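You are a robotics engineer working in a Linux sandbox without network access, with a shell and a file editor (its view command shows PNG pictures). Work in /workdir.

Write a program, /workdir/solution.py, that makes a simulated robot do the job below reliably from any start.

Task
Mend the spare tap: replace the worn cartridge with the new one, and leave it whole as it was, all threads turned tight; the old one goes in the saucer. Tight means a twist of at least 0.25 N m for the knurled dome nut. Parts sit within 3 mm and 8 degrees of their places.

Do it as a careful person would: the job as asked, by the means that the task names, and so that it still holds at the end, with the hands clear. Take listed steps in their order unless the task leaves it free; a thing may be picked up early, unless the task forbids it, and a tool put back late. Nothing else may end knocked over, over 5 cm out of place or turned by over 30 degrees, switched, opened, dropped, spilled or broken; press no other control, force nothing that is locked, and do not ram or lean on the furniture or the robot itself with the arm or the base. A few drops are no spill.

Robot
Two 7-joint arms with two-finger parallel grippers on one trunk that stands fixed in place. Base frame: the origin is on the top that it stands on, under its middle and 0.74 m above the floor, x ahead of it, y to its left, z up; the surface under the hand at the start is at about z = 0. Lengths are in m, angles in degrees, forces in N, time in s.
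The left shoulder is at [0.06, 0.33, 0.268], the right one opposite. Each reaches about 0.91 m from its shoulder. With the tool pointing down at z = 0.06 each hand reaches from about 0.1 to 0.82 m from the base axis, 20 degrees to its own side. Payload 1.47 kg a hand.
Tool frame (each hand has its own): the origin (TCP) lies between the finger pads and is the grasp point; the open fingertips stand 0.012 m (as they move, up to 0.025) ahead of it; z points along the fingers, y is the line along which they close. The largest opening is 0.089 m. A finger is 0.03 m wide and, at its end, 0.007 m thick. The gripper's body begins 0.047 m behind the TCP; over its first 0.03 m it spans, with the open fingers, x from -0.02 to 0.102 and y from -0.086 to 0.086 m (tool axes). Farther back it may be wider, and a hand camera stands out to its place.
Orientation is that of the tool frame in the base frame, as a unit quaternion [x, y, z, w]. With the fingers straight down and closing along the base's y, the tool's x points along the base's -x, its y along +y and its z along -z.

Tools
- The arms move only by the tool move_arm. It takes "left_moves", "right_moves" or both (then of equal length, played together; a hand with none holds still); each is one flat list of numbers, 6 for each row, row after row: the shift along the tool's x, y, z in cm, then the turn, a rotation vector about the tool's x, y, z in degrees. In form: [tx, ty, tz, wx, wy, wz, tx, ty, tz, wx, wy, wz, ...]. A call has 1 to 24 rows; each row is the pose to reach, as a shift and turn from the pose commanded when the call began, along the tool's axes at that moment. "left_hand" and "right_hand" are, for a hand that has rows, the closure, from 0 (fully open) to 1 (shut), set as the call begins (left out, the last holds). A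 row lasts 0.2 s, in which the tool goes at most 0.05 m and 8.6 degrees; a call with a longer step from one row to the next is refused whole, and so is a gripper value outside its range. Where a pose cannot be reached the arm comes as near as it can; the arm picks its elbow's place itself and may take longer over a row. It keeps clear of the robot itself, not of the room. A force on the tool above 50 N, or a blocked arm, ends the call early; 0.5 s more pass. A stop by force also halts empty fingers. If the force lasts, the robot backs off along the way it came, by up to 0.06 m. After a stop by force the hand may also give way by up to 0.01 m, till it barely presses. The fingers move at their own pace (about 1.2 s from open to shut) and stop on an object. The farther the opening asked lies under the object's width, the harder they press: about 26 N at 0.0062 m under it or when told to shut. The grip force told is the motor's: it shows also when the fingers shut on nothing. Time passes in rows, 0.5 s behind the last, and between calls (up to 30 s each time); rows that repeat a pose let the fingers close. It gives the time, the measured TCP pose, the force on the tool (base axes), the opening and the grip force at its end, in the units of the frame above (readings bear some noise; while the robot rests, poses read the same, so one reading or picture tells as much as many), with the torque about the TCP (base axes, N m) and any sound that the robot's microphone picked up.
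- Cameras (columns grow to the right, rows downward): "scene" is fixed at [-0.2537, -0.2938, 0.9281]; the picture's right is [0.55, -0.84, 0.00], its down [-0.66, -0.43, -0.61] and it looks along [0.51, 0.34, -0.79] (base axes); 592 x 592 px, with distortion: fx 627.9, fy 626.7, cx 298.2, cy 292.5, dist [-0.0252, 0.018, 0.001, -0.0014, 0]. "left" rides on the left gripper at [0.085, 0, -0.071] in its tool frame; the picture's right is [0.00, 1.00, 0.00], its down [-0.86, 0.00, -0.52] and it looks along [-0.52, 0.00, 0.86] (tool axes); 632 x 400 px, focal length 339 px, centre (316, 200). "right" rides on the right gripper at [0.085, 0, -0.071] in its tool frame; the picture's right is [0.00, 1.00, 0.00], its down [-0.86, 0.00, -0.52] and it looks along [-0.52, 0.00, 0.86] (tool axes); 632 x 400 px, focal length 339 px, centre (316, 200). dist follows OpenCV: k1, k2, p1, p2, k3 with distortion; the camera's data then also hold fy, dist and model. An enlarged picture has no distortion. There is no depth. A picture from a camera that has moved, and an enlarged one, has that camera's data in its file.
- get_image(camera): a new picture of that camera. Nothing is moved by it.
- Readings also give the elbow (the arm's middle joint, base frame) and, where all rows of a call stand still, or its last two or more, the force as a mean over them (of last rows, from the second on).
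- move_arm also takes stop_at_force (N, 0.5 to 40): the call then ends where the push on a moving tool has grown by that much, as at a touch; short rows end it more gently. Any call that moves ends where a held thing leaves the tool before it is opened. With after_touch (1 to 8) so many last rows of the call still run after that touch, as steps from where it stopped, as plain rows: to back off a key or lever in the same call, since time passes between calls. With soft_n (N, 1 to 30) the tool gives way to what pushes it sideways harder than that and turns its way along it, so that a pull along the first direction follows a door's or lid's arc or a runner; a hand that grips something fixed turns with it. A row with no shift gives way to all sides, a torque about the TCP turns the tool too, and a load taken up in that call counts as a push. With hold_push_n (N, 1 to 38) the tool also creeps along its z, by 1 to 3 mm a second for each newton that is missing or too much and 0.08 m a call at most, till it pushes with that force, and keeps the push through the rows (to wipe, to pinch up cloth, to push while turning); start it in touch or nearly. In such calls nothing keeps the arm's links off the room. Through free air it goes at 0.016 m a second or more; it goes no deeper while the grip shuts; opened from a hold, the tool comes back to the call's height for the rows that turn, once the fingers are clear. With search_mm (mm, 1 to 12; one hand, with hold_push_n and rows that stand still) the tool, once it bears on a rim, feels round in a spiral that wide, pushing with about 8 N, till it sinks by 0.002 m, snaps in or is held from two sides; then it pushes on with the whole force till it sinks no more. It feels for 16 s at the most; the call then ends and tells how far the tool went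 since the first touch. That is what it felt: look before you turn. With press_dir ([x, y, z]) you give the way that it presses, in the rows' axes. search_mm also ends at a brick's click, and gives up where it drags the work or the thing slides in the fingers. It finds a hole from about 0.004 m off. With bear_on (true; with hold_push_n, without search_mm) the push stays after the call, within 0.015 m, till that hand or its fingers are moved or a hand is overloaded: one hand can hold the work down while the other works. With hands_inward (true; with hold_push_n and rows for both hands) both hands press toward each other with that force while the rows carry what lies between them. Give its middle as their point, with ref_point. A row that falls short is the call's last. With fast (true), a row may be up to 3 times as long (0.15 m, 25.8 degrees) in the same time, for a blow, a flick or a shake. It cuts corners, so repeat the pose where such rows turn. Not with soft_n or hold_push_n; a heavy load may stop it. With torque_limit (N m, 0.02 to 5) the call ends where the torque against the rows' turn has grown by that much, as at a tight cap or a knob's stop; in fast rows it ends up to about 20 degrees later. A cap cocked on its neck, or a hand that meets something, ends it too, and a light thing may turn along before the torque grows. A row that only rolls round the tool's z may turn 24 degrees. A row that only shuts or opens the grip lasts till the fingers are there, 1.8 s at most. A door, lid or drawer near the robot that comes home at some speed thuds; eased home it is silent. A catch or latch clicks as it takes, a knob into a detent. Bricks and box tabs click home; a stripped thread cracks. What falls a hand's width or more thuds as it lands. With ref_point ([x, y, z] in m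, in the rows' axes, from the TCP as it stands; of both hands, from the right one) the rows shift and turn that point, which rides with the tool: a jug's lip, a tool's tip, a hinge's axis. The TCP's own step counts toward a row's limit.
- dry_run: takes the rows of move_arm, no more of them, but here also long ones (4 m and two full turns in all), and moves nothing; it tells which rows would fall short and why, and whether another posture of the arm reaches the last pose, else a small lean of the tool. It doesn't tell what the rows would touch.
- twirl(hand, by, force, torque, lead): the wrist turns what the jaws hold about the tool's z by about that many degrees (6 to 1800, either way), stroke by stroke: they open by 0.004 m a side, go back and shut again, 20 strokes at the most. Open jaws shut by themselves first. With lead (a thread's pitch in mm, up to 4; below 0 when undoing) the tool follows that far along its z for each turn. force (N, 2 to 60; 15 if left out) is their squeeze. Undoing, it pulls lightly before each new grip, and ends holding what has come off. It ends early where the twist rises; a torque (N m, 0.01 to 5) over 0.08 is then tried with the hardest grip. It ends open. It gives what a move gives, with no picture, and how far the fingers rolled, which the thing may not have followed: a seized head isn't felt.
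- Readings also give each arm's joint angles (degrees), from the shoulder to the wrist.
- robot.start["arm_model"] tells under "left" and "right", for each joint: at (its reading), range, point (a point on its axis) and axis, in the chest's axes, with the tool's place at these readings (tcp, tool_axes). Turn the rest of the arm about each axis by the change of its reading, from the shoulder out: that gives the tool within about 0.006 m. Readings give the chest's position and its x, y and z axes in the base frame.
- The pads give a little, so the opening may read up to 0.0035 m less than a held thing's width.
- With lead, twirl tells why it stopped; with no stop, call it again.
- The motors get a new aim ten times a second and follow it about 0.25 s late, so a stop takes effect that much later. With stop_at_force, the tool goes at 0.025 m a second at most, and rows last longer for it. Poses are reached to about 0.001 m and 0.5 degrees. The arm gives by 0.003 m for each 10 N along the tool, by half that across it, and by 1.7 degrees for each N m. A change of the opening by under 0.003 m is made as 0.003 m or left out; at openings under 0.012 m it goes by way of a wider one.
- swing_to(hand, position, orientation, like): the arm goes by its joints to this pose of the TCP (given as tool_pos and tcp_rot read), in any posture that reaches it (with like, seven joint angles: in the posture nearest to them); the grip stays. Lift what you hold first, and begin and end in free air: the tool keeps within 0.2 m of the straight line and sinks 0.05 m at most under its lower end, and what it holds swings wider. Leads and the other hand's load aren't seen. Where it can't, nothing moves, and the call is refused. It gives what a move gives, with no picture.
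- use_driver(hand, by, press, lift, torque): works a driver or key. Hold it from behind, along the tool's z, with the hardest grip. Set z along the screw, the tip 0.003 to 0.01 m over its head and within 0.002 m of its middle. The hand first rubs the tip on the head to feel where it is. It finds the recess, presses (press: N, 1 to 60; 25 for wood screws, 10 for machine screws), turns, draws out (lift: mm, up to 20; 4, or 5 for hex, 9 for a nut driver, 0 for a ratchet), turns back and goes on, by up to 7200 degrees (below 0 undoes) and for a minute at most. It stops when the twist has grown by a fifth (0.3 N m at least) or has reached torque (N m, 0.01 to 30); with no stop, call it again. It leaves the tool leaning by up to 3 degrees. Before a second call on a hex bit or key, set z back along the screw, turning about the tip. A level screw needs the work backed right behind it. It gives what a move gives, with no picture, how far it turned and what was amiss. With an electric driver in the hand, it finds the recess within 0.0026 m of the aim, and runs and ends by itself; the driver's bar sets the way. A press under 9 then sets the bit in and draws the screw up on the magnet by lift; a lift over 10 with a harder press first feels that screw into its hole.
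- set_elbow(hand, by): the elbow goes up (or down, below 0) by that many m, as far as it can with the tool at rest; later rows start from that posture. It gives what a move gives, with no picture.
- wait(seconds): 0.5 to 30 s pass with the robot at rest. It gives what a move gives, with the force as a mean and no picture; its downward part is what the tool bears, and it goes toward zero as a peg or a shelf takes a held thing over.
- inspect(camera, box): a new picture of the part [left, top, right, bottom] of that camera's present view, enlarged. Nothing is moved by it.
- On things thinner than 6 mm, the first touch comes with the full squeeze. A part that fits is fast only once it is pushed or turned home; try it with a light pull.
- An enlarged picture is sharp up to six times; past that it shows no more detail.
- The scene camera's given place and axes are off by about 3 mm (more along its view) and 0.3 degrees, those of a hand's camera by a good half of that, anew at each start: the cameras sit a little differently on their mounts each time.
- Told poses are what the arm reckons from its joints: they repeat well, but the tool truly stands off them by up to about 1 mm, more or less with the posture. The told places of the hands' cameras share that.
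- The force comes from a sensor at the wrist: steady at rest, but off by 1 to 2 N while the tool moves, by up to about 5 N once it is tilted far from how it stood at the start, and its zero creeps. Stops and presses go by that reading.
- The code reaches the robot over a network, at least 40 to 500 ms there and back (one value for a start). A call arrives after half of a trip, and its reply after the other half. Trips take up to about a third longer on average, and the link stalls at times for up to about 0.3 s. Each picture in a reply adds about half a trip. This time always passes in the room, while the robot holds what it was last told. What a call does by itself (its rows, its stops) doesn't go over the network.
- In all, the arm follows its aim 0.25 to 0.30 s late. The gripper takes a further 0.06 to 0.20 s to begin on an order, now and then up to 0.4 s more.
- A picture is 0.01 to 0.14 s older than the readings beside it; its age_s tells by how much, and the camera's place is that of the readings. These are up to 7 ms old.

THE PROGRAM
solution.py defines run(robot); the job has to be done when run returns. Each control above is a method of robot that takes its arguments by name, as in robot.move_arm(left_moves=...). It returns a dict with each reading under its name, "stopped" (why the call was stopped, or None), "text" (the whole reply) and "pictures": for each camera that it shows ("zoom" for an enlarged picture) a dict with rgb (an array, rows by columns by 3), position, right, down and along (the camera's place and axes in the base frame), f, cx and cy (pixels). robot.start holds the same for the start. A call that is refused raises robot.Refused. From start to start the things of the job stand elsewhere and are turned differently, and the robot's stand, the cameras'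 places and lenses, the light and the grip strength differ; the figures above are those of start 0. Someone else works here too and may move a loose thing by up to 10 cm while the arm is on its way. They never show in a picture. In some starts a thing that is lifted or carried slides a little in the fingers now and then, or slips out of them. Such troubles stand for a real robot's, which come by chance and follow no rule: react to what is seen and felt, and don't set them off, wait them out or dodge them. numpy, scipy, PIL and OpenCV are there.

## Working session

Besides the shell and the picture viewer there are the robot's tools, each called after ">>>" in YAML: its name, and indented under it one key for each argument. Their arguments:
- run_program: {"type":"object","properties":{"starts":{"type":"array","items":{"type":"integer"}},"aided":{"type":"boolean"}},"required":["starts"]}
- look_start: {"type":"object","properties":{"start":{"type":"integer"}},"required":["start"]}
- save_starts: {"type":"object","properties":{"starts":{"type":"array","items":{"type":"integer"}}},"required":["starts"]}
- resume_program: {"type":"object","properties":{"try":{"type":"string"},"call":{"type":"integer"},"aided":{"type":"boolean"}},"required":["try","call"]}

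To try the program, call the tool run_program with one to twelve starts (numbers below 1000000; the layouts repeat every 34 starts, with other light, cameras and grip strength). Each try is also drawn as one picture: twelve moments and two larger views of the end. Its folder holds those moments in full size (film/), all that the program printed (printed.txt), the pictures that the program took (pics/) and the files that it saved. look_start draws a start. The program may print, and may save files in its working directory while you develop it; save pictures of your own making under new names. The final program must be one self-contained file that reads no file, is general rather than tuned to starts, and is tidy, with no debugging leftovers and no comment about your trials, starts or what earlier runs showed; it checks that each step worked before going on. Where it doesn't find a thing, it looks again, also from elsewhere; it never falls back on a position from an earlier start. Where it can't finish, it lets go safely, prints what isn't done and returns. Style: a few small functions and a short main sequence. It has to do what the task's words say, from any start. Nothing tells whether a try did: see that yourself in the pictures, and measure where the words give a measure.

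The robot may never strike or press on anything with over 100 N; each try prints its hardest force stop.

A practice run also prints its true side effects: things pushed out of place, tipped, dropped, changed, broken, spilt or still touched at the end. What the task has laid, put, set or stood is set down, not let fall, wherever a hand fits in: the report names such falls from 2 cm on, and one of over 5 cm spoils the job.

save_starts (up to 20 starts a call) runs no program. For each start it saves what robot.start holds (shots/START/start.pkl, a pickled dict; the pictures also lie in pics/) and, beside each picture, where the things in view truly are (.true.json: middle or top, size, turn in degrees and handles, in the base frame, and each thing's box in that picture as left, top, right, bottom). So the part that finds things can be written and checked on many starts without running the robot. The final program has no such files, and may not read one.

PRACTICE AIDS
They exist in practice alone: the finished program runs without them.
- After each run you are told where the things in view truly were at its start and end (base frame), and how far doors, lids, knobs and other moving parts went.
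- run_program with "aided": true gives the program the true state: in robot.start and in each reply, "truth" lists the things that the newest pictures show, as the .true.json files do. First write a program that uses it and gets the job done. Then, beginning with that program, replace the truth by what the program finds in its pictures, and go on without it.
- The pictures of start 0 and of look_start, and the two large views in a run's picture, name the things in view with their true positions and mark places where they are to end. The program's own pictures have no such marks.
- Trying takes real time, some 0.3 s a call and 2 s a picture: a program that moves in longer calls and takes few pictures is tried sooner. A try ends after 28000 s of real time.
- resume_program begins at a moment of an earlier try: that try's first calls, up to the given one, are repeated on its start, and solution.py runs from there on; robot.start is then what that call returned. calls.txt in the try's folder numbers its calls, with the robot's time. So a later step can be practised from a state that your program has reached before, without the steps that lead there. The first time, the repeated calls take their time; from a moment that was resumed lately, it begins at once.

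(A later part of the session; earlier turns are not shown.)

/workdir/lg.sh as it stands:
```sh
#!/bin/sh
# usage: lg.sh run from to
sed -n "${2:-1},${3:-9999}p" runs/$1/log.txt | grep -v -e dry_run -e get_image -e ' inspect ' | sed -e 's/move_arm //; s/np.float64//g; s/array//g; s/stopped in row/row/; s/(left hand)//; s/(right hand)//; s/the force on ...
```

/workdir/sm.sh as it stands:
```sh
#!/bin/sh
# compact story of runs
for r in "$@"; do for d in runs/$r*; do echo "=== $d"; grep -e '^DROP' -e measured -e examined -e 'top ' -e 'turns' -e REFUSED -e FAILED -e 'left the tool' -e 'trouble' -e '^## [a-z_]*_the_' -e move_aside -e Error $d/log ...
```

```bash
cd /workdir && python3 - <<'E'
import cv2,numpy as np,glob
ims=[]
for s in (172,239,241,242,244,246):
    im=cv2.imread(f'runs/022_start{s}/film.png'); ims.append(cv2.resize(im[600:,640:],(640,400)))
cv2.imwrite('pics/m.png',np.vstack([np.hstack(ims[i:i+2]) for i in (0,2,4)]))
E
./sm.sh 022_start239 | grep -v -e '^## [ptsf]' | uniq | sed -n 16,50p; ./sm.sh 022_start238 | grep -v -e '^## [ptsf]' | uniq | sed -n 1,36p
```

```text
DROP handle [ 0.3005 -0.0726 0.0997]
 examined handle [ 0.27 -0.04 0.12] 0.00 None true ([0.301, -0.166, 0.012], 171) 2 s
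 examined handle [ 0.3 -0.13 0. ] 0.91 [ 0.297 -0.131 0.027] tilt 173 yaw -86 err [ 0.1 -1.4 -2.6] true tilt 171 yaw -85 2 s
## move_aside:handle
 measured handle [ 0.298 -0.13 0.027] tilt 173 yaw -85 err [ 1.5 -1.2 -2.6] true tilt 171 yaw -85
 examined handle [ 0.3 -0.07 0. ] 0.96 [ 0.301 -0.074 0.027] tilt 173 yaw -66 err [ 0.4 -0.6 -2.2] true tilt 171 yaw -66 3 s
## move_aside:handle
 measured handle [ 0.302 -0.074 0.027] tilt 173 yaw -68 err [ 0.1 -0.3 -2.2] true tilt 171 yaw -66
 examined handle [ 0.3 -0.07 0. ] 0.90 [ 0.3 -0.07 0.027] tilt 174 yaw -91 err [ 0.2 -1. -2.6] true tilt 171 yaw -91 2 s
## move_aside:handle
 measured handle [ 0.301 -0.069 0.027] tilt 174 yaw -92 err [ 0.2 -0.3 -2.6] true tilt 171 yaw -91
 examined handle [ 0.3 -0.07 0. ] 0.86 [ 0.298 -0.063 0.027] tilt 174 yaw 52 err [-0. -0.7 -2.2] true tilt 171 yaw 52 2 s
## move_aside:handle
 measured handle [ 0.298 -0.063 0.027] tilt 174 yaw 55 err [-1.8 -0.2 -2.2] true tilt 171 yaw 52
 examined handle [ 0.38 -0.2 0. ] 0.84 [ 0.373 -0.199 0.022] tilt 104 yaw 91 err [-1.6 -1. -3.3] true tilt 100 yaw 92 2 s
## move_aside:handle
 measured handle [ 0.37 -0.197 0.022] tilt 104 yaw 91 err [-4.3 0.7 -3.3] true tilt 100 yaw 92
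 examined handle [ 0.39 -0.2 -0. ] 0.87 [ 0.373 -0.199 0.022] tilt 103 yaw 91 err [-1.2 -1.2 -3.9] true tilt 100 yaw 92 2 s
## move_aside:handle
 measured handle [ 0.37 -0.199 0.022] tilt 103 yaw 92 err [-5.1 -1.1 -3.9] true tilt 100 yaw 92
 examined handle [ 0.39 -0.2 -0. ] 0.85 [ 0.373 -0.199 0.022] tilt 102 yaw 91 err [-1. -1.4 -4.6] true tilt 100 yaw 92 2 s
## move_aside:handle
 measured handle [ 0.369 -0.197 0.022] tilt 102 yaw 92 err [-5.2 0.8 -4.6] true tilt 100 yaw 92
 examined handle [ 0.39 -0.2 -0.01] 0.81 [ 0.373 -0.199 0.022] tilt 101 yaw 92 err [-1.9 -1.1 -2.4] true tilt 100 yaw 92 2 s
 examined handle [ 0.39 -0.2 0. ] 0.86 [ 0.372 -0.199 0.023] tilt 103 yaw 91 err [-1.9 -0.9 -2.4] true tilt 100 yaw 92 2 s
## move_aside:handle
 measured handle [ 0.372 -0.197 0.023] tilt 103 yaw 91 err [-2.3 0.3 -2.4] true tilt 100 yaw 92
 examined handle [ 0.29 -0.06 0. ] 0.71 [ 0.299 -0.065 0.023] tilt 102 yaw 31 err [ 0.2 0.1 -2.5] true tilt 103 yaw 31 2 s
 examined handle [0.36 0.07 0. ] 0.00 None true ([0.339, -0.065, 0.017], 103) 2 s
 examined handle [ 0.31 -0.08 0. ] 0.66 [ 0.298 -0.065 0.02 ] tilt 97 yaw 33 err [-0.9 0.6 -5.2] true tilt 103 yaw 31 2 s
 examined handle [ 0.38 -0.03 0. ] 0.00 None true ([0.339, -0.065, 0.017], 103) 3 s
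## move_aside:handle
 measured handle [ 0.296 -0.061 0.023] tilt 102 yaw 31 err [-3.2 4.2 -2.5] true tilt 103 yaw 31
 examined handle [ 0.31 -0.08 -0. ] 0.80 [ 0.299 -0.064 0.021] tilt 96 yaw 31 err [ 1. -0.2 -4.8] true tilt 100 yaw 31 2 s
 examined handle [0.36 0.07 0. ] 0.00 None true ([0.338, -0.064, 0.017], 100) 2 s
=== runs/022_start238
DROP handle [0.1695 0.0809 0.2064]
 examined handle [0.21 0.11 0.17] 0.00 None true ([0.316, 0.096, 0.018], 97) 4 s
 examined handle [0.32 0.13 0. ] 1.02 [0.334 0.132 0.023] tilt 96 yaw -87 err [-0.8 0.3 -1.3] true tilt 97 yaw -87 2 s
## move_aside:handle
 measured handle [0.336 0.132 0.023] tilt 96 yaw -88 err [ 0.5 0.2 -1.3] true tilt 97 yaw -87
 examined handle [ 0.32 0.13 -0. ] 1.12 [0.335 0.136 0.022] tilt 99 yaw -87 err [-0.5 0.4 -1.5] true tilt 100 yaw -87 2 s
## move_aside:handle
 measured handle [0.336 0.135 0.022] tilt 99 yaw -88 err [-1. -0.7 -1.5] true tilt 100 yaw -87
110 swing_to REFUSED it found no way there; nothing moved
 examined handle [ 0.15 -0.07 0. ] 1.09 [ 0.104 -0.091 0.029] tilt 158 yaw -71 err [-1. 0.2 -0.8] true tilt 157 yaw -70 2 s
## move_aside:handle
 measured handle [ 0.105 -0.091 0.029] tilt 158 yaw -71 err [-0.6 0.5 -0.8] true tilt 157 yaw -70
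 examined handle [ 0.1 -0.09 0. ] 1.13 [ 0.1 -0.092 0.028] tilt 172 yaw -108 err [-0.8 1. -0.6] true tilt 171 yaw -108 2 s
## move_aside:handle
 measured handle [ 0.1 -0.092 0.028] tilt 172 yaw -110 err [-2.1 0.8 -0.6] true tilt 171 yaw -108
 examined handle [0.26 0.22 0. ] 0.94 [0.244 0.184 0.028] tilt 170 yaw -169 err [-1.6 0.2 -0.8] true tilt 169 yaw -169 2 s
## move_aside:handle
 measured handle [0.244 0.181 0.028] tilt 170 yaw -167 err [-1.1 -4.1 -0.8] true tilt 169 yaw -169
 examined handle [0.24 0.18 0. ] 0.95 [0.244 0.184 0.028] tilt 170 yaw -170 err [-1.8 0.5 -0.5] true tilt 169 yaw -169 2 s
## move_aside:handle
 measured handle [0.244 0.181 0.028] tilt 170 yaw -168 err [-1.6 -3.6 -0.5] true tilt 169 yaw -169
 examined handle [0.24 0.18 0. ] 0.97 [0.244 0.184 0.028] tilt 170 yaw -170 err [-1.8 0.4 -0.3] true tilt 169 yaw -169 2 s
## move_aside:handle
 measured handle [0.244 0.181 0.028] tilt 170 yaw -168 err [-1.4 -3.4 -0.3] true tilt 169 yaw -169
 examined handle [0.24 0.18 0. ] 1.00 [0.244 0.184 0.028] tilt 169 yaw -170 err [-1.8 0.8 -0.3] true tilt 169 yaw -169 2 s
## move_aside:handle
 measured handle [0.244 0.181 0.028] tilt 169 yaw -168 err [-1.9 -3.3 -0.3] true tilt 169 yaw -169
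 route FAILED left [ -2. -17. -14. 171. 54. 70. -141.] [ 66. 44. -0. 72. -12. 92. -22.] [[0.058, 0.052], [-0.011, 0.022]] 2.1 s
 route FAILED left [ -2. -17. -14. 171. 54. 70. -141.] [ 61. 45. -13. 70. 19. 94. 16.] [[0.058, 0.051], [-0.011, 0.041]] 2.0 s
 examined handle [ 0.32 -0.12 0. ] 0.88 [ 0.318 -0.122 0.025] tilt 103 yaw 91 err [-1.9 1. -0. ] true tilt 103 yaw 90 2 s
## move_aside:handle
 measured handle [ 0.318 -0.12 0.025] tilt 103 yaw 88 err [-1.1 1.5 -0. ] true tilt 103 yaw 90
 examined handle [ 0.32 -0.11 0. ] 0.88 [ 0.323 -0.115 0.024] tilt 104 yaw 60 err [-1.7 1.2 -2.1] true tilt 100 yaw 61 2 s
## move_aside:handle
 measured handle [ 0.322 -0.112 0.024] tilt 104 yaw 59 err [-2.9 3.4 -2.1] true tilt 100 yaw 61
```

View /workdir/pics/m.png

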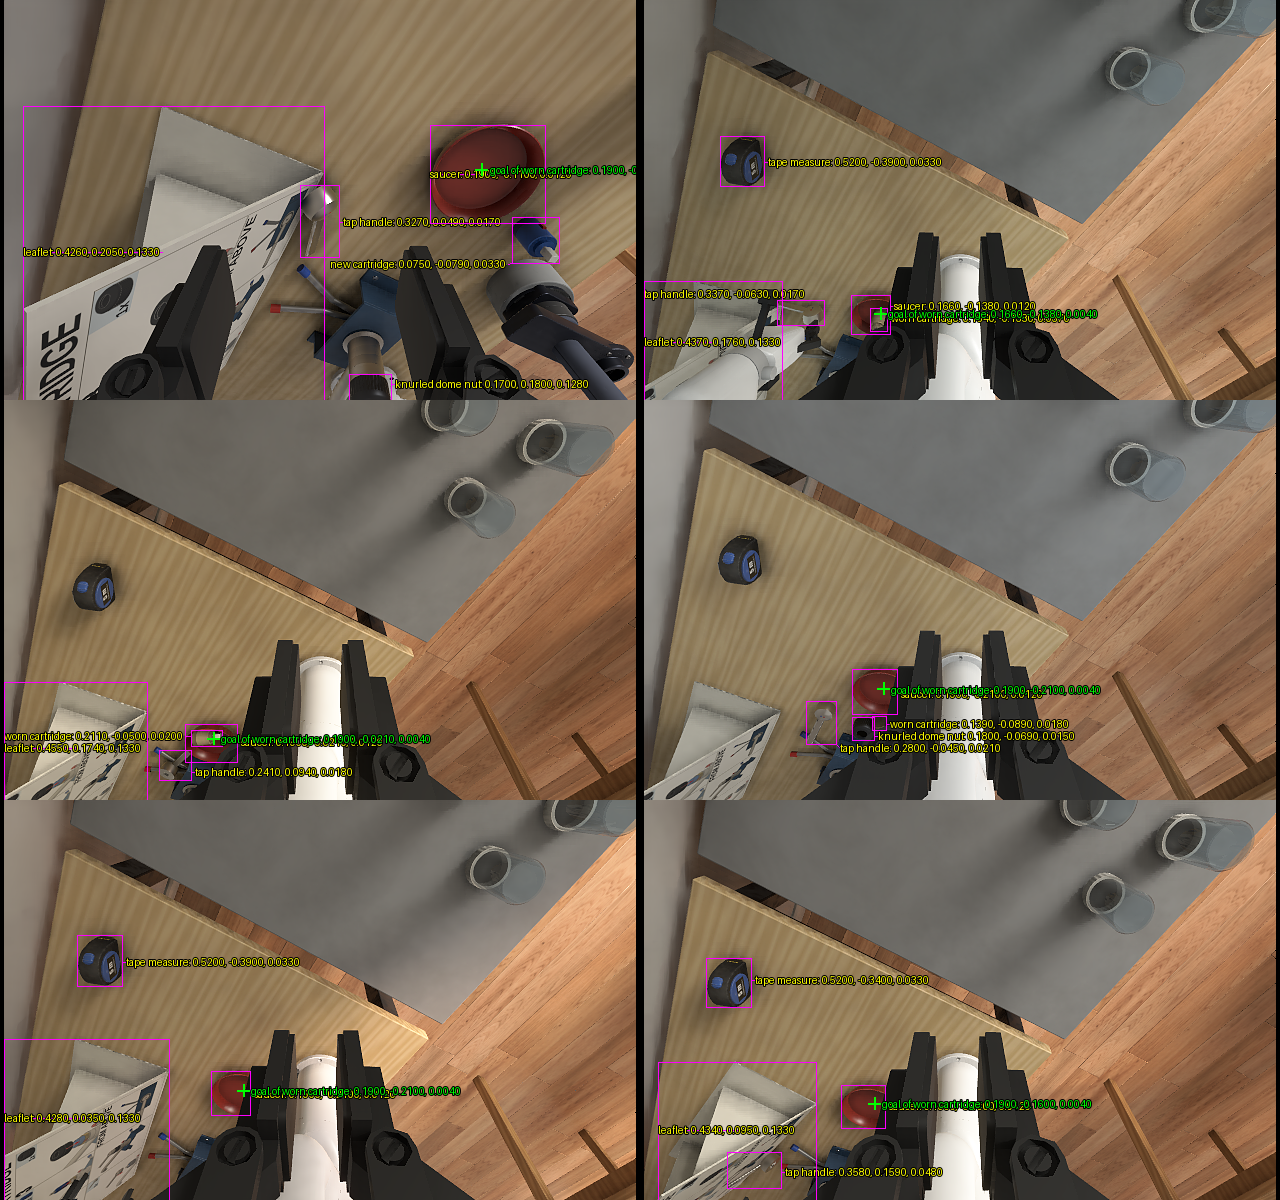

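```bash
cd /workdir && n=$(grep -n '## press_the_handle_on' runs/022_start239/log.txt | sed -n 2p | cut -d: -f1); ./lg.sh 022_start239 $n 2000 150 | awk '/## search/{s=1} /examined/{s=0} !s' | grep -v -e route -e locate -e spots -e swing_to -e '^## [cetl]' | sed -e 's/Tz [-0-9.]* //; s/ g [0-9.]* q \[[^]]*\]//' | sed -n '1,22p;44,100p'
```

```text
## press_the_handle_on:
## fetch:handle
## stand_up:handle
## move_aside:handle
348 557.5 l {'h 0.32} p [ 0.292 -0.2064 0.2145] yaw -95.3 F [-0.6 0.7 -0.6] o 0.06 
 measured handle [ 0.298 -0.13 0.027] tilt 173 yaw -85 err [ 1.5 -1.2 -2.6] true tilt 171 yaw -85
353 562.7 l {'saf': 12} p [ 0.2926 -0.1254 0.0757] yaw -138.4 F [-0.8 0.5 -0.4] o 0.06 
354 565.4 l {'saf': 8} p [ 0.2975 -0.1313 0.0271] yaw -138.3 F [0. 1.1 1.8] o 0.06 
355 567.5 l {'h 1.0} p [ 0.2978 -0.1327 0.0316] yaw -138.7 F [-0.9 2.3 9.7] o 0.0441 
356 571.7 l {'saf': 20} p [ 0.2972 -0.1329 0.1074] yaw -138.6 F [-0.6 0.5 -1.9] o 0.0441 
## put_aside:
359 575.7 l p [ 0.3025 -0.0722 0.121 ] yaw -120.1 F [-0.6 0.3 -1.7] o 0.0441 
360 579.2 l {'saf': 6} p [ 0.3021 -0.0721 0.0539] yaw -120.1 F [-0.7 0.2 -1.9] o 0.0441 
361 581.7 l {'saf': 3} p [ 0.3025 -0.0727 0.0438] yaw -120.1 F [-0.4 0.8 -0.9] o 0.0441 STOP row 9 : 
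362 583.0 l {'h 0.32} p [ 0.3026 -0.0728 0.0438] yaw -120.1 F [-0.5 0.5 -0.6] o 0.06 
363 584.9 l p [ 0.3022 -0.0716 0.1295] yaw -120.2 F [-0.5 0.5 -0.7] o 0.06 
 examined handle [ 0.3 -0.07 0. ] 0.96 [ 0.301 -0.074 0.027] tilt 173 yaw -66 err [ 0.4 -0.6 -2.2] true tilt 171 yaw -66 3 s
## move_aside:handle
378 604.9 l {'h 0.32} p [ 0.294 -0.1444 0.215 ] yaw -94.8 F [-0.8 0.6 -0.6] o 0.06 
 measured handle [ 0.302 -0.074 0.027] tilt 173 yaw -68 err [ 0.1 -0.3 -2.2] true tilt 171 yaw -66
383 610.6 l {'saf': 12} p [ 0.3022 -0.0749 0.0767] yaw -33.5 F [-0.4 0.8 -0.5] o 0.06 
384 613.4 l {'saf': 8} p [ 0.3022 -0.0753 0.0265] yaw -33.5 F [-0.7 0.7 -0.5] o 0.06 
426 681.2 l p [ 0.3208 -0.1109 0.1133] yaw -60.0 F [ 0. 1. -1.7] o 0.0435 
427 684.7 l {'saf': 6} p [ 0.3208 -0.1105 0.0462] yaw -60.0 F [-0.5 0.6 -1.6] o 0.0435 
428 687.6 l {'saf': 3} p [ 0.3209 -0.1107 0.0309] yaw -60.0 F [-0.3 0.7 -1.6] o 0.0435 
429 689.4 l p [ 0.3204 -0.1108 0.114 ] yaw -60.1 F [-0.2 0.8 -1.8] o 0.0435 
432 693.1 l p [ 0.2595 -0.0508 0.1135] yaw -120.0 F [-0.3 0.7 -1.6] o 0.0435 
433 696.6 l {'saf': 6} p [ 0.2597 -0.051 0.046 ] yaw -119.8 F [-0.1 0.2 -0.8] o 0.0435 
434 699.6 l {'saf': 3} p [ 0.2598 -0.0513 0.031 ] yaw -120.0 F [0.2 0.6 0. ] o 0.0429 
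435 701.4 l p [ 0.2593 -0.0505 0.1132] yaw -119.9 F [-0.5 1. -2.2] o 0.0429 
439 707.0 l p [ 0.3017 -0.0715 0.1208] yaw -60.1 F [-0.5 0.9 -2. ] o 0.0429 
440 710.4 l {'saf': 6} p [ 0.3007 -0.0716 0.0533] yaw -60.1 F [-0.5 1. -1.6] o 0.0429 
441 713.4 l {'saf': 3} p [ 0.3008 -0.0719 0.0374] yaw -60.1 F [-0.3 0.9 -1.6] o 0.0429 
442 715.2 l p [ 0.3013 -0.0713 0.1208] yaw -60.1 F [-0.2 1. -1.8] o 0.0429 
445 717.9 l p [ 0.3208 -0.1116 0.1207] yaw -60.1 F [-0.5 1.4 -1.8] o 0.0429 
446 721.4 l {'saf': 6} p [ 0.3213 -0.1116 0.053 ] yaw -60.1 F [-0.4 1.1 -1.4] o 0.0429 
447 724.4 l {'saf': 3} p [ 0.3213 -0.1116 0.0368] yaw -60.1 F [-0.4 1.1 -1.8] o 0.0429 
448 726.1 l p [ 0.3211 -0.1118 0.1196] yaw -60.1 F [-0.6 1.3 -1.8] o 0.0429 
451 730.2 l p [ 0.2618 -0.0487 0.1207] yaw 29.9 F [ 0. 1.1 -1.7] o 0.0429 
452 733.6 l {'saf': 6} p [ 0.2615 -0.0493 0.0537] yaw 29.9 F [-0.3 1.2 -1.8] o 0.0429 
453 736.6 l {'saf': 3} p [ 0.2612 -0.0491 0.0377] yaw 29.9 F [-0.4 1. -1.5] o 0.0429 
454 738.3 l p [ 0.262 -0.0489 0.1208] yaw 29.9 F [ 0. 1.1 -1.5] o 0.0429 
458 743.7 l p [ 0.3002 -0.0699 0.1063] yaw 59.9 F [-0.5 1. -1.6] o 0.0429 
459 747.1 l {'saf': 6} p [ 0.2998 -0.0697 0.0384] yaw 59.9 F [-0.2 1.2 -1.7] o 0.0429 
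460 749.6 l {'saf': 3} p [ 0.2999 -0.07 0.0293] yaw 59.9 F [-0.2 0.9 -0.5] o 0.0429 STOP row 9 : 
461 751.1 l {'h 0.32} p [ 0.2998 -0.07 0.0292] yaw 59.9 F [-0.2 1. -0.4] o 0.06 
462 752.9 l p [ 0.2997 -0.0701 0.1144] yaw 59.9 F [-0.5 1.1 -0.7] o 0.06 
 examined handle [ 0.3 -0.07 0. ] 0.86 [ 0.298 -0.063 0.027] tilt 174 yaw 52 err [-0. -0.7 -2.2] true tilt 171 yaw 52 2 s
## move_aside:handle
476 770.0 l {'h 0.32} p [ 0.2927 -0.1456 0.2145] yaw -95.2 F [-0.3 1.1 -0.5] o 0.06 
 measured handle [ 0.298 -0.063 0.027] tilt 174 yaw 55 err [-1.8 -0.2 -2.2] true tilt 171 yaw 52
481 775.4 l {'saf': 12} p [ 0.3039 -0.0786 0.0768] yaw -48.5 F [-0.3 1. -0.4] o 0.06 
482 778.1 l {'saf': 8} p [ 0.2999 -0.0654 0.029 ] yaw -48.5 F [-0.2 1. 0.6] o 0.06 
483 780.4 l {'h 1.0} p [ 0.3004 -0.0677 0.0328] yaw -48.6 F [-0.4 1.2 7.7] o 0.0435 
484 784.4 l {'saf': 20} p [ 0.3 -0.0676 0.1077] yaw -48.5 F [-0.9 1.2 -1.5] o 0.0435 
## put_aside:
489 793.4 l p [ 0.3716 -0.2006 0.1106] yaw 0.4 F [-0.4 0.4 -1. ] o 0.0435 
490 796.9 l {'saf': 6} p [ 0.3714 -0.2009 0.0438] yaw 0.4 F [-0.1 0.4 -1.1] o 0.0435 
491 799.3 l {'saf': 3} p [ 0.3718 -0.2004 0.0364] yaw -0.7 F [-0.4 0.5 -0.8] o 0.0435 STOP row 8 : 
492 800.6 l {'h 0.32} p [ 0.3718 -0.2004 0.0366] yaw -0.7 F [-0.4 0.2 0.2] o 0.06 
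493 802.5 l p [ 0.2908 -0.2005 0.0661] yaw -0.5 F [-0.1 0.4 0. ] o 0.06 
 examined handle [ 0.38 -0.2 0. ] 0.84 [ 0.373 -0.199 0.022] tilt 104 yaw 91 err [-1.6 -1. -3.3] true tilt 100 yaw 92 2 s
## move_aside:handle
507 823.6 l {'h 0.32} p [ 0.37 -0.2744 0.2146] yaw -94.9 F [-0.4 1.3 -0.4] o 0.06 
 measured handle [ 0.37 -0.197 0.022] tilt 104 yaw 91 err [-4.3 0.7 -3.3] true tilt 100 yaw 92
512 829.7 l {'saf': 12} p [ 0.3957 -0.1987 0.0814] yaw -0.1 F [-0.1 1.6 -0.5] o 0.06 
513 832.4 l {'saf': 8} p [ 0.3864 -0.1992 0.0488] yaw 0.0 F [-0.1 1.6 0.6] o 0.06 STOP row 3 : 
514 833.5 l {'h 0.19} p [ 0.3864 -0.1991 0.0486] yaw -0.1 F [-0.4 1.5 -0.6] o 0.0719 
515 836.7 l {'saf': 15} p [ 0.4026 -0.1987 0.1064] yaw 0.0 F [-0.3 1.1 -0.4] o 0.0719 
 examined handle [ 0.39 -0.2 -0. ] 0.87 [ 0.373 -0.199 0.022] tilt 103 yaw 91 err [-1.2 -1.2 -3.9] true tilt 100 yaw 92 2 s
## press_the_handle_on:
## fetch:handle
## stand_up:handle
## move_aside:handle
529 858.4 l {'h 0.32} p [ 0.3789 -0.273 0.2148] yaw -95.1 F [-0.4 1.3 -0.3] o 0.06 
 measured handle [ 0.37 -0.199 0.022] tilt 103 yaw 92 err [-5.1 -1.1 -3.9] true tilt 100 yaw 92
534 864.4 l {'saf': 12} p [ 0.3952 -0.1988 0.082 ] yaw -0.8 F [-0.3 1.5 -0.4] o 0.06 
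535 867.1 l {'saf': 8} p [ 0.3874 -0.1992 0.0487] yaw -0.7 F [-0.2 1.5 0.6] o 0.06 STOP row 3 : 
536 868.5 l {'h 0.19} p [ 0.3869 -0.199 0.0487] yaw -0.7 F [-0.2 1.5 -0.7] o 0.0719 
```

```bash
cd /workdir; ls; ls dev; wc -l dev/*.py; cat mk.sh; cat sm.sh; cat lg.sh
```

```text
__pycache__
dev
lg.sh
mk.sh
mont.py
pics
runs
shots
sm.sh
solution.py
start0
aid.py
arm.py
base.py
bench.py
data.py
drop.py
e0.py
e1.py
edge.py
fake.py
head.py
job.py
kin.py
kin_old.py
lay.py
look.py
map_000.png
meas.py
ov.py
ov2.py
parts.py
see.py
show.py
slip.py
sub.py
t_close.py
t_hover.py
t_kin.py
t_post.py
t_right.py
t_see.py
t_survey.py
t_wide.py
tri.py
v1
v2
x1.py
   104 dev/aid.py
   188 dev/arm.py
    43 dev/base.py
   119 dev/bench.py
    20 dev/data.py
    75 dev/drop.py
    10 dev/e0.py
    24 dev/e1.py
    29 dev/edge.py
    36 dev/fake.py
    73 dev/head.py
   414 dev/job.py
    99 dev/kin.py
   101 dev/kin_old.py
    11 dev/lay.py
   175 dev/look.py
    12 dev/meas.py
    32 dev/ov.py
    18 dev/ov2.py
    85 dev/parts.py
   168 dev/see.py
    12 dev/show.py
    20 dev/slip.py
     7 dev/sub.py
    21 dev/t_close.py
    13 dev/t_hover.py
    33 dev/t_kin.py
    27 dev/t_post.py
    17 dev/t_right.py
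    29 dev/t_see.py
    13 dev/t_survey.py
    14 dev/t_wide.py
    18 dev/tri.py
    47 dev/x1.py
  2107 total
#!/bin/sh
cd /workdir/dev && cat head.py kin.py parts.py arm.py see.py bench.py look.py "$@" > ../solution.py && python3 -m py_compile ../solution.py
#!/bin/sh
# compact story of runs
for r in "$@"; do for d in runs/$r*; do echo "=== $d"; grep -e '^DROP' -e measured -e examined -e 'top ' -e 'turns' -e REFUSED -e FAILED -e 'left the tool' -e 'trouble' -e '^## [a-z_]*_the_' -e move_aside -e Error $d/log.txt | uniq | sed -e 's/np.float64//g; s/  */ /g; s/F \[.*STOP/SLIP/; s/stopped (.*//; s/ is not where it should be/ lost/; s/cartridge/c./g; s/swing_to was refused: //' | cut -c1-${W:-150}; done; done
#!/bin/sh
# usage: lg.sh run from to
sed -n "${2:-1},${3:-9999}p" runs/$1/log.txt | grep -v -e dry_run -e get_image -e ' inspect ' | sed -e 's/move_arm //; s/np.float64//g; s/array//g; s/stopped in row/row/; s/(left hand)//; s/(right hand)//; s/the force on the tool changed by as much as was asked.*//; s/  */ /g; s/stop_at_force/saf/; s/[lr][a-z]*_hand.: \([01].[0-9]\{1,2\}\)[0-9]*/h \1/' | cut -c1-${4:-200}
```

```bash
cd /workdir/dev; cat head.py kin.py parts.py
```

```text
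from contextlib import suppress
from dataclasses import dataclass, replace
from itertools import islice

import cv2
import numpy as np
from numpy.linalg import inv, norm
from scipy import ndimage
from scipy.optimize import least_squares
from scipy.sparse.csgraph import dijkstra
from scipy.spatial.distance import cdist
from scipy.spatial.transform import Rotation as Rot

WIDE = 0.089  # the gripper's largest opening
RISE = 0.085  # how far back from a grip the hand hovers
CARRY = 0.075  # the height at which a part passes over any other that stands on the bench
PLAY = 0.018  # how much wider than a part the jaws open
TALL, SLANT = 0.28, 0.4  # the leaflet's height, and how it leans back; assumed for whatever else stands on the bench
PARKED = np.radians([-150, 0, 90, 75, 0, 105, 0])
RANDOM = np.random.default_rng(0)


class Trouble(Exception):
    """A step did not work out."""


class Blocked(Trouble):
    """An arm has no way to where it should go."""


# ---------------------------------------------------------------- geometry

def frame(position=(0, 0, 0), axes=np.eye(3)):
    pose = np.eye(4)
    pose[:3, :3], pose[:3, 3] = axes, position
    return pose


def turn(axis, degrees):
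    return frame(axes=Rot.from_euler(axis, degrees, degrees=True).as_matrix())


def up(height):
    return frame((0, 0, height))


def standing(x, y, z, yaw):
    return frame((x, y, z)) @ turn("z", yaw)


def spun(pose, step=45):
    """The pose turned about the vertical through its origin, all the way round."""
    return [frame(pose[:3, 3], turn("z", yaw)[:3, :3] @ pose[:3, :3]) for yaw in range(0, 360, step)]


def tilt_of(pose):
    return np.degrees(np.arccos(np.clip(pose[2, 2], -1, 1)))


def yaw_of(pose):
    return np.degrees(np.arctan2(pose[1, 0], pose[0, 0]))


def apply(pose, points):
    return np.asarray(points) @ pose[:3, :3].T + pose[:3, 3]


def step_between(start, end):
    """Shift (m) and rotation vector (degrees) from one pose to the other, in the first one's axes."""
    step = inv(start) @ end
    return step[:3, 3], Rot.from_matrix(step[:3, :3]).as_rotvec(degrees=True)


def beads(radius, *points):
    """Balls (x, y, z, r) that fill a tube through the points."""
    out = []
    for a, b in zip(points, points[1:] or points):
        a, b = np.array(a, float), np.array(b, float)
        out += list(np.linspace(a, b, 1 + int(np.ceil(norm(b - a) / (0.9 * radius)))))
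    return np.c_[np.array(out), np.full(len(out), radius)]


def carried(pose, balls):
    return np.c_[apply(pose, balls[:, :3]), balls[:, 3]]


def gaps(centres, radii, balls):
    """Least gap between each set of balls (n, k, 3) and the other balls."""
    between = cdist(centres.reshape(-1, 3), balls[:, :3]) - balls[:, 3]
    return (between.min(1).reshape(centres.shape[:2]) - radii).min(1)


def hand_balls(opening):
    """The gripper and its camera in the tool frame."""
    tip, y = 0.025 - 0.013 * (opening / WIDE) ** 2, opening / 2
    balls = [beads(0.038, (0, -0.02, -0.087), (0, 0.02, -0.087)), beads(0.044, (0, 0, -0.13)),
             beads(0.02, (-0.04, 0, -0.11)), beads(0.022, (0.083, 0, -0.071), (0.05, 0, -0.11))]
    for s in (-1, 1):
        balls += [beads(0.02, (0, s * (y + 0.022), -0.052)), beads(0.015, (0, s * (y + 0.008), tip - 0.035)),
                  beads(0.007, (-0.009, s * (y + 0.003), tip - 0.007), (0.009, s * (y + 0.003), tip - 0.007))]
    return np.vstack(balls)


DOWN = turn("x", 180)
CAMERA = frame((0.085, 0, -0.071)) @ turn("y", -31)  # in the tool frame; z is its line of sight
MAST = np.vstack([beads(0.02, (0, 0, 0.11), (-0.17, 0, 0.74)), beads(0.07, (-0.13, 0, 0.82)),
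                  beads(0.048, (0, 0, 0), (0, 0, 0.06)),
                  beads(0.012, (-0.1, 0.013, 0.1), (0.068, 0.013, 0.1), (0.068, -0.013, 0.1), (-0.1, -0.013, 0.1))])


class Chain:
    """One arm's kinematics and outline, for many postures at once."""

    def __init__(self, model, chest):
        self.at = np.radians(model["at"])
        self.low, self.high = np.radians(model["range"]).T
        self.point, self.axis = np.array(model["point"]) + chest, np.array(model["axis"])
        self.axis /= norm(self.axis, axis=1, keepdims=True)
        self.tool = frame(np.array(model["tcp"]) + chest, Rot.from_matrix(np.array(model["tool_axes"]).T).as_matrix())
        shoulder, top, elbow, wrist = self.point[1:5]
        side = self.axis[[1, 3, 5]] * self.axis[0, 2]
        upper = (top - shoulder) / norm(top - shoulder)
        fore = self.axis[4] * np.sign(self.axis[4] @ (wrist - elbow))
        housing, neck, root = shoulder + 0.085 * side[0], shoulder + 0.11 * upper, wrist - 0.255 * fore
        links = [beads(0.048, shoulder, housing), beads(0.046, housing + 0.05 * upper, housing + 0.11 * upper, neck),
                 beads(0.046, neck, top - 0.08 * upper, elbow, elbow - 0.085 * side[1]),
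                 beads(0.043, elbow - 0.085 * side[1], root - 0.07 * side[1], root),
                 beads(0.04, root, wrist - 0.12 * fore, wrist - 0.06 * side[2], wrist),
                 beads(0.04, wrist, *apply(self.tool, [(0, 0, -0.247), (0, 0, -0.17)]))]
        self.balls = np.vstack(links)
        self.link = np.repeat(range(6), [len(balls) for balls in links])
        self.column = beads(0.052, shoulder * (1, 1, 0), shoulder - (0, 0, 0.05))

    def frames(self, q):
        """How each link has moved, (n, 7, 4, 4)."""
        step = np.tile(np.eye(4), (len(q), 7, 1, 1))
        turns = Rot.from_rotvec(((q - self.at)[..., None] * self.axis).reshape(-1, 3))
        step[..., :3, :3] = turns.as_matrix().reshape(-1, 7, 3, 3)
        step[..., :3, 3] = self.point - np.einsum("nkij,kj->nki", step[..., :3, :3], self.point)
        for k in range(1, 7):
            step[:, k] = step[:, k - 1] @ step[:, k]
        return step

    def poses(self, q):
        return self.frames(q)[:, 6] @ self.tool

    def solve(self, goals, q, steps=30):
        """Postures near the seeds q for the goal poses, and which of them got there."""
        for _ in range(steps):
            f = self.frames(q)
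            now = f[:, 6] @ self.tool
            spin = Rot.from_matrix(goals[..., :3, :3] @ now[:, :3, :3].transpose(0, 2, 1)).as_rotvec()
            error = np.c_[goals[..., :3, 3] - now[:, :3, 3], 0.2 * spin]
            axes = np.einsum("nkij,kj->nki", f[..., :3, :3], self.axis)
            points = np.einsum("nkij,kj->nki", f[..., :3, :3], self.point) + f[..., :3, 3]
            jac = np.concatenate([np.cross(axes, now[:, None, :3, 3] - points), 0.2 * axes], 2)
            dq = (jac @ np.linalg.solve(jac.transpose(0, 2, 1) @ jac + 2e-4 * np.eye(6), error[..., None]))[..., 0]
            q = np.clip(q + dq / np.maximum(1, abs(dq).max(1, keepdims=True) / 0.5), self.low, self.high)
        return q, norm(error, axis=1) < 0.001

    def slack(self, q):
        """Degrees left to the nearest joint limit."""
        return np.degrees(np.minimum(q - self.low, self.high - q).min(-1))

    def outline(self, q, hand):
        """Centres (n, k, 3), radii and link numbers of the balls of the arm and of `hand`."""
        balls = np.vstack([self.balls, carried(self.tool, hand)])
        link = np.r_[self.link, np.full(len(hand), 6)]
        f = self.frames(q)[:, link]
        return np.einsum("nkij,kj->nki", f[..., :3, :3], balls[:, :3]) + f[..., :3, 3], balls[:, 3], link


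# ---------------------------------------------------------------- the parts
# A part's frame lies under its axis; x points along the lever, the spout or the lug.

@dataclass
class Part:
    balls: np.ndarray  # its bulk
    edges: np.ndarray  # its looks
    clarity: float  # how well its edges agree with a good picture of it
    colour: str  # at its middle
    middle: float  # the height of its middle
    rests: list  # the ways it can lie on a flat top
    seat: np.ndarray = None  # its place in the tap's frame
    width: float = 0  # between the jaws
    grips: list = ()  # poses of the tool on it as it stands upright
    draw: float = 0  # how far it has to rise from its seat to come free
    body: tuple = ()  # its round body: the width, and the heights between which it can be held

    def foot(self, pose):
        """The point under its middle, as high as its lowest point."""
        return np.r_[apply(pose, (0, 0, self.middle))[:2], apply(pose, self.edges[:, 0])[:, 2].min()]

    def set_on(self, point, attitude):
        return frame(point - self.foot(attitude)) @ attitude


def mesh(profile, sides=24, pose=np.eye(4)):
    """Short pieces of the edges of a shape turned from (radius, height): middle, run, and the normals of the faces beside."""
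    angles = (np.arange(sides) + 0.5) * 2 * np.pi / sides
    v = apply(pose, [[(radius * np.cos(a), radius * np.sin(a), z) for a in angles] for radius, z in profile])
    w = np.roll(v, -1, 1)
    n = np.cross(w[1:] - v[:-1], v[1:] - w[:-1])
    n /= norm(n, axis=2, keepdims=True)
    edges = np.vstack([np.stack([v, w, np.vstack([0 * n[:1], n]), np.vstack([n, 0 * n[:1]])], 2),
                       np.stack([v[:-1], v[1:], n, np.roll(n, 1, 1)], 2)]).reshape(-1, 4, 3)
    return np.array([(a + (b - a) * (k + 0.5) / count, (b - a) / count, one, other) for a, b, one, other in edges
                     for count in [int(np.ceil(norm(b - a) / 0.007))] for k in range(count)])


def block(pose, size):
    return mesh([(0.707, 0), (0.707, 1), (0, 1)], 4, pose @ np.diag([*size, 1]))


def grip_at(height, yaw, lean=0):
    """The tool's pose on a part, leaning about the middle of the pads' ends."""
    return up(height - 0.015) @ turn("z", yaw) @ DOWN @ turn("y", lean) @ up(-0.017 if lean else -0.015)


UPRIGHT = np.eye(4)
DOTS = np.array([(0, 0.0034, 0.027), (0, -0.0034, 0.027)])  # the handle's red and blue dot
PITCH = 0.0015  # of the nut's thread
LUG = (0.0195, 0.021)  # radius and height of its middle
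LEVER = frame((0.021, 0, 0.024)) @ turn("y", 79)  # z runs along it
HANDLE = Part(
    np.vstack([beads(0.022, (0, 0, 0.012)), beads(0.011, (0.025, 0, 0.025), (0.085, 0, 0.036))]),
    np.vstack([mesh([(0.0055, 0), (0.021, 0), (0.021, 0.021), (0.0195, 0.0235), (0, 0.027)]), block(LEVER, (0.0065, 0.0145, 0.07)) * [[1], [0.5], [1], [1]]]),
    0.68, "pale", 0.013, [pose for rest in (UPRIGHT, turn("y", 9) @ turn("x", 90), turn("y", 9) @ turn("x", -90),
                                      turn("x", 180) @ turn("y", 9)) for pose in spun(rest, 10)],
    up(0.144), 0.042, [grip_at(0.024, yaw) for yaw in (0, 180)], 0.018, (0.042, 0, 0.021))
CARTRIDGE = Part(
    np.vstack([beads(0.019, (0, 0, 0.015), (0, 0, 0.03)), beads(0.008, (0, 0, 0.057))]),
    np.vstack([mesh([(0, 0), (0.0172, 0), (0.0172, 0.0395), (0, 0.0395)]), mesh([(0.012, 0.04), (0.012, 0.046), (0, 0.046)], 16),
               mesh([(0.0058, 0.047), (0.0058, 0.065), (0, 0.065)], 10)]),
    0.68, "blue", 0.022, [UPRIGHT, *spun(turn("y", 90), 12)],
    standing(0, 0, 0.097, 90), 0.010, [grip_at(0.073, yaw, lean) for lean in (0, 25, -25) for yaw in (0, 90, -90, 180)],
    0.029, (0.0355, 0.019, 0.039))
PARTS = {
    "tap": Part(
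        np.vstack([beads(0.026, (0, 0, 0.05), (0, 0, 0.105)), beads(0.014, (0.04, 0, 0.078), (0.175, 0, 0.125)),
                   beads(0.026, (-0.05, 0.02, 0.022), (0.05, 0.02, 0.022), (0.05, -0.02, 0.022), (-0.05, -0.02, 0.022)),
                   beads(0.018, (-0.05, -0.125, 0.012), (0, -0.04, 0.012), (0.05, -0.125, 0.012))]),
        np.vstack([block(UPRIGHT, (0.14, 0.088, 0.045)), mesh([(0.021, 0.144), (0.021, 0.167), (0, 0.171)])]),
        0.6, "teal", 0.045, spun(UPRIGHT, 10)[:18]),
    "saucer": Part(
        np.array([(*apply(pose, (0.061, 0, 0.017)), 0.006) for pose in spun(UPRIGHT, 9)]),
        mesh([(0.055, 0), (0.064, 0.023), (0.061, 0.023)], 48), 0.75, "red", 0.01, [UPRIGHT]),
    "handle": HANDLE,
    "nut": Part(
        beads(0.026, (0, 0, 0.012)), mesh([(0.022, 0), (0.0255, 0), (0.0255, 0.022), (0.024, 0.0265), (0.02, 0.029), (0.0125, 0.029)]),
        0.82, "dark", 0.014, [UPRIGHT, DOWN, *spun(turn("y", 90), 15)],
        up(0.114), 0.051, [grip_at(0.023, yaw) for yaw in range(0, 360, 45)], 0.048, (0.051, 0, 0.022)),
    "worn cartridge": replace(CARTRIDGE, clarity=0.57, colour="pale"),
    "new cartridge": CARTRIDGE,
}
```

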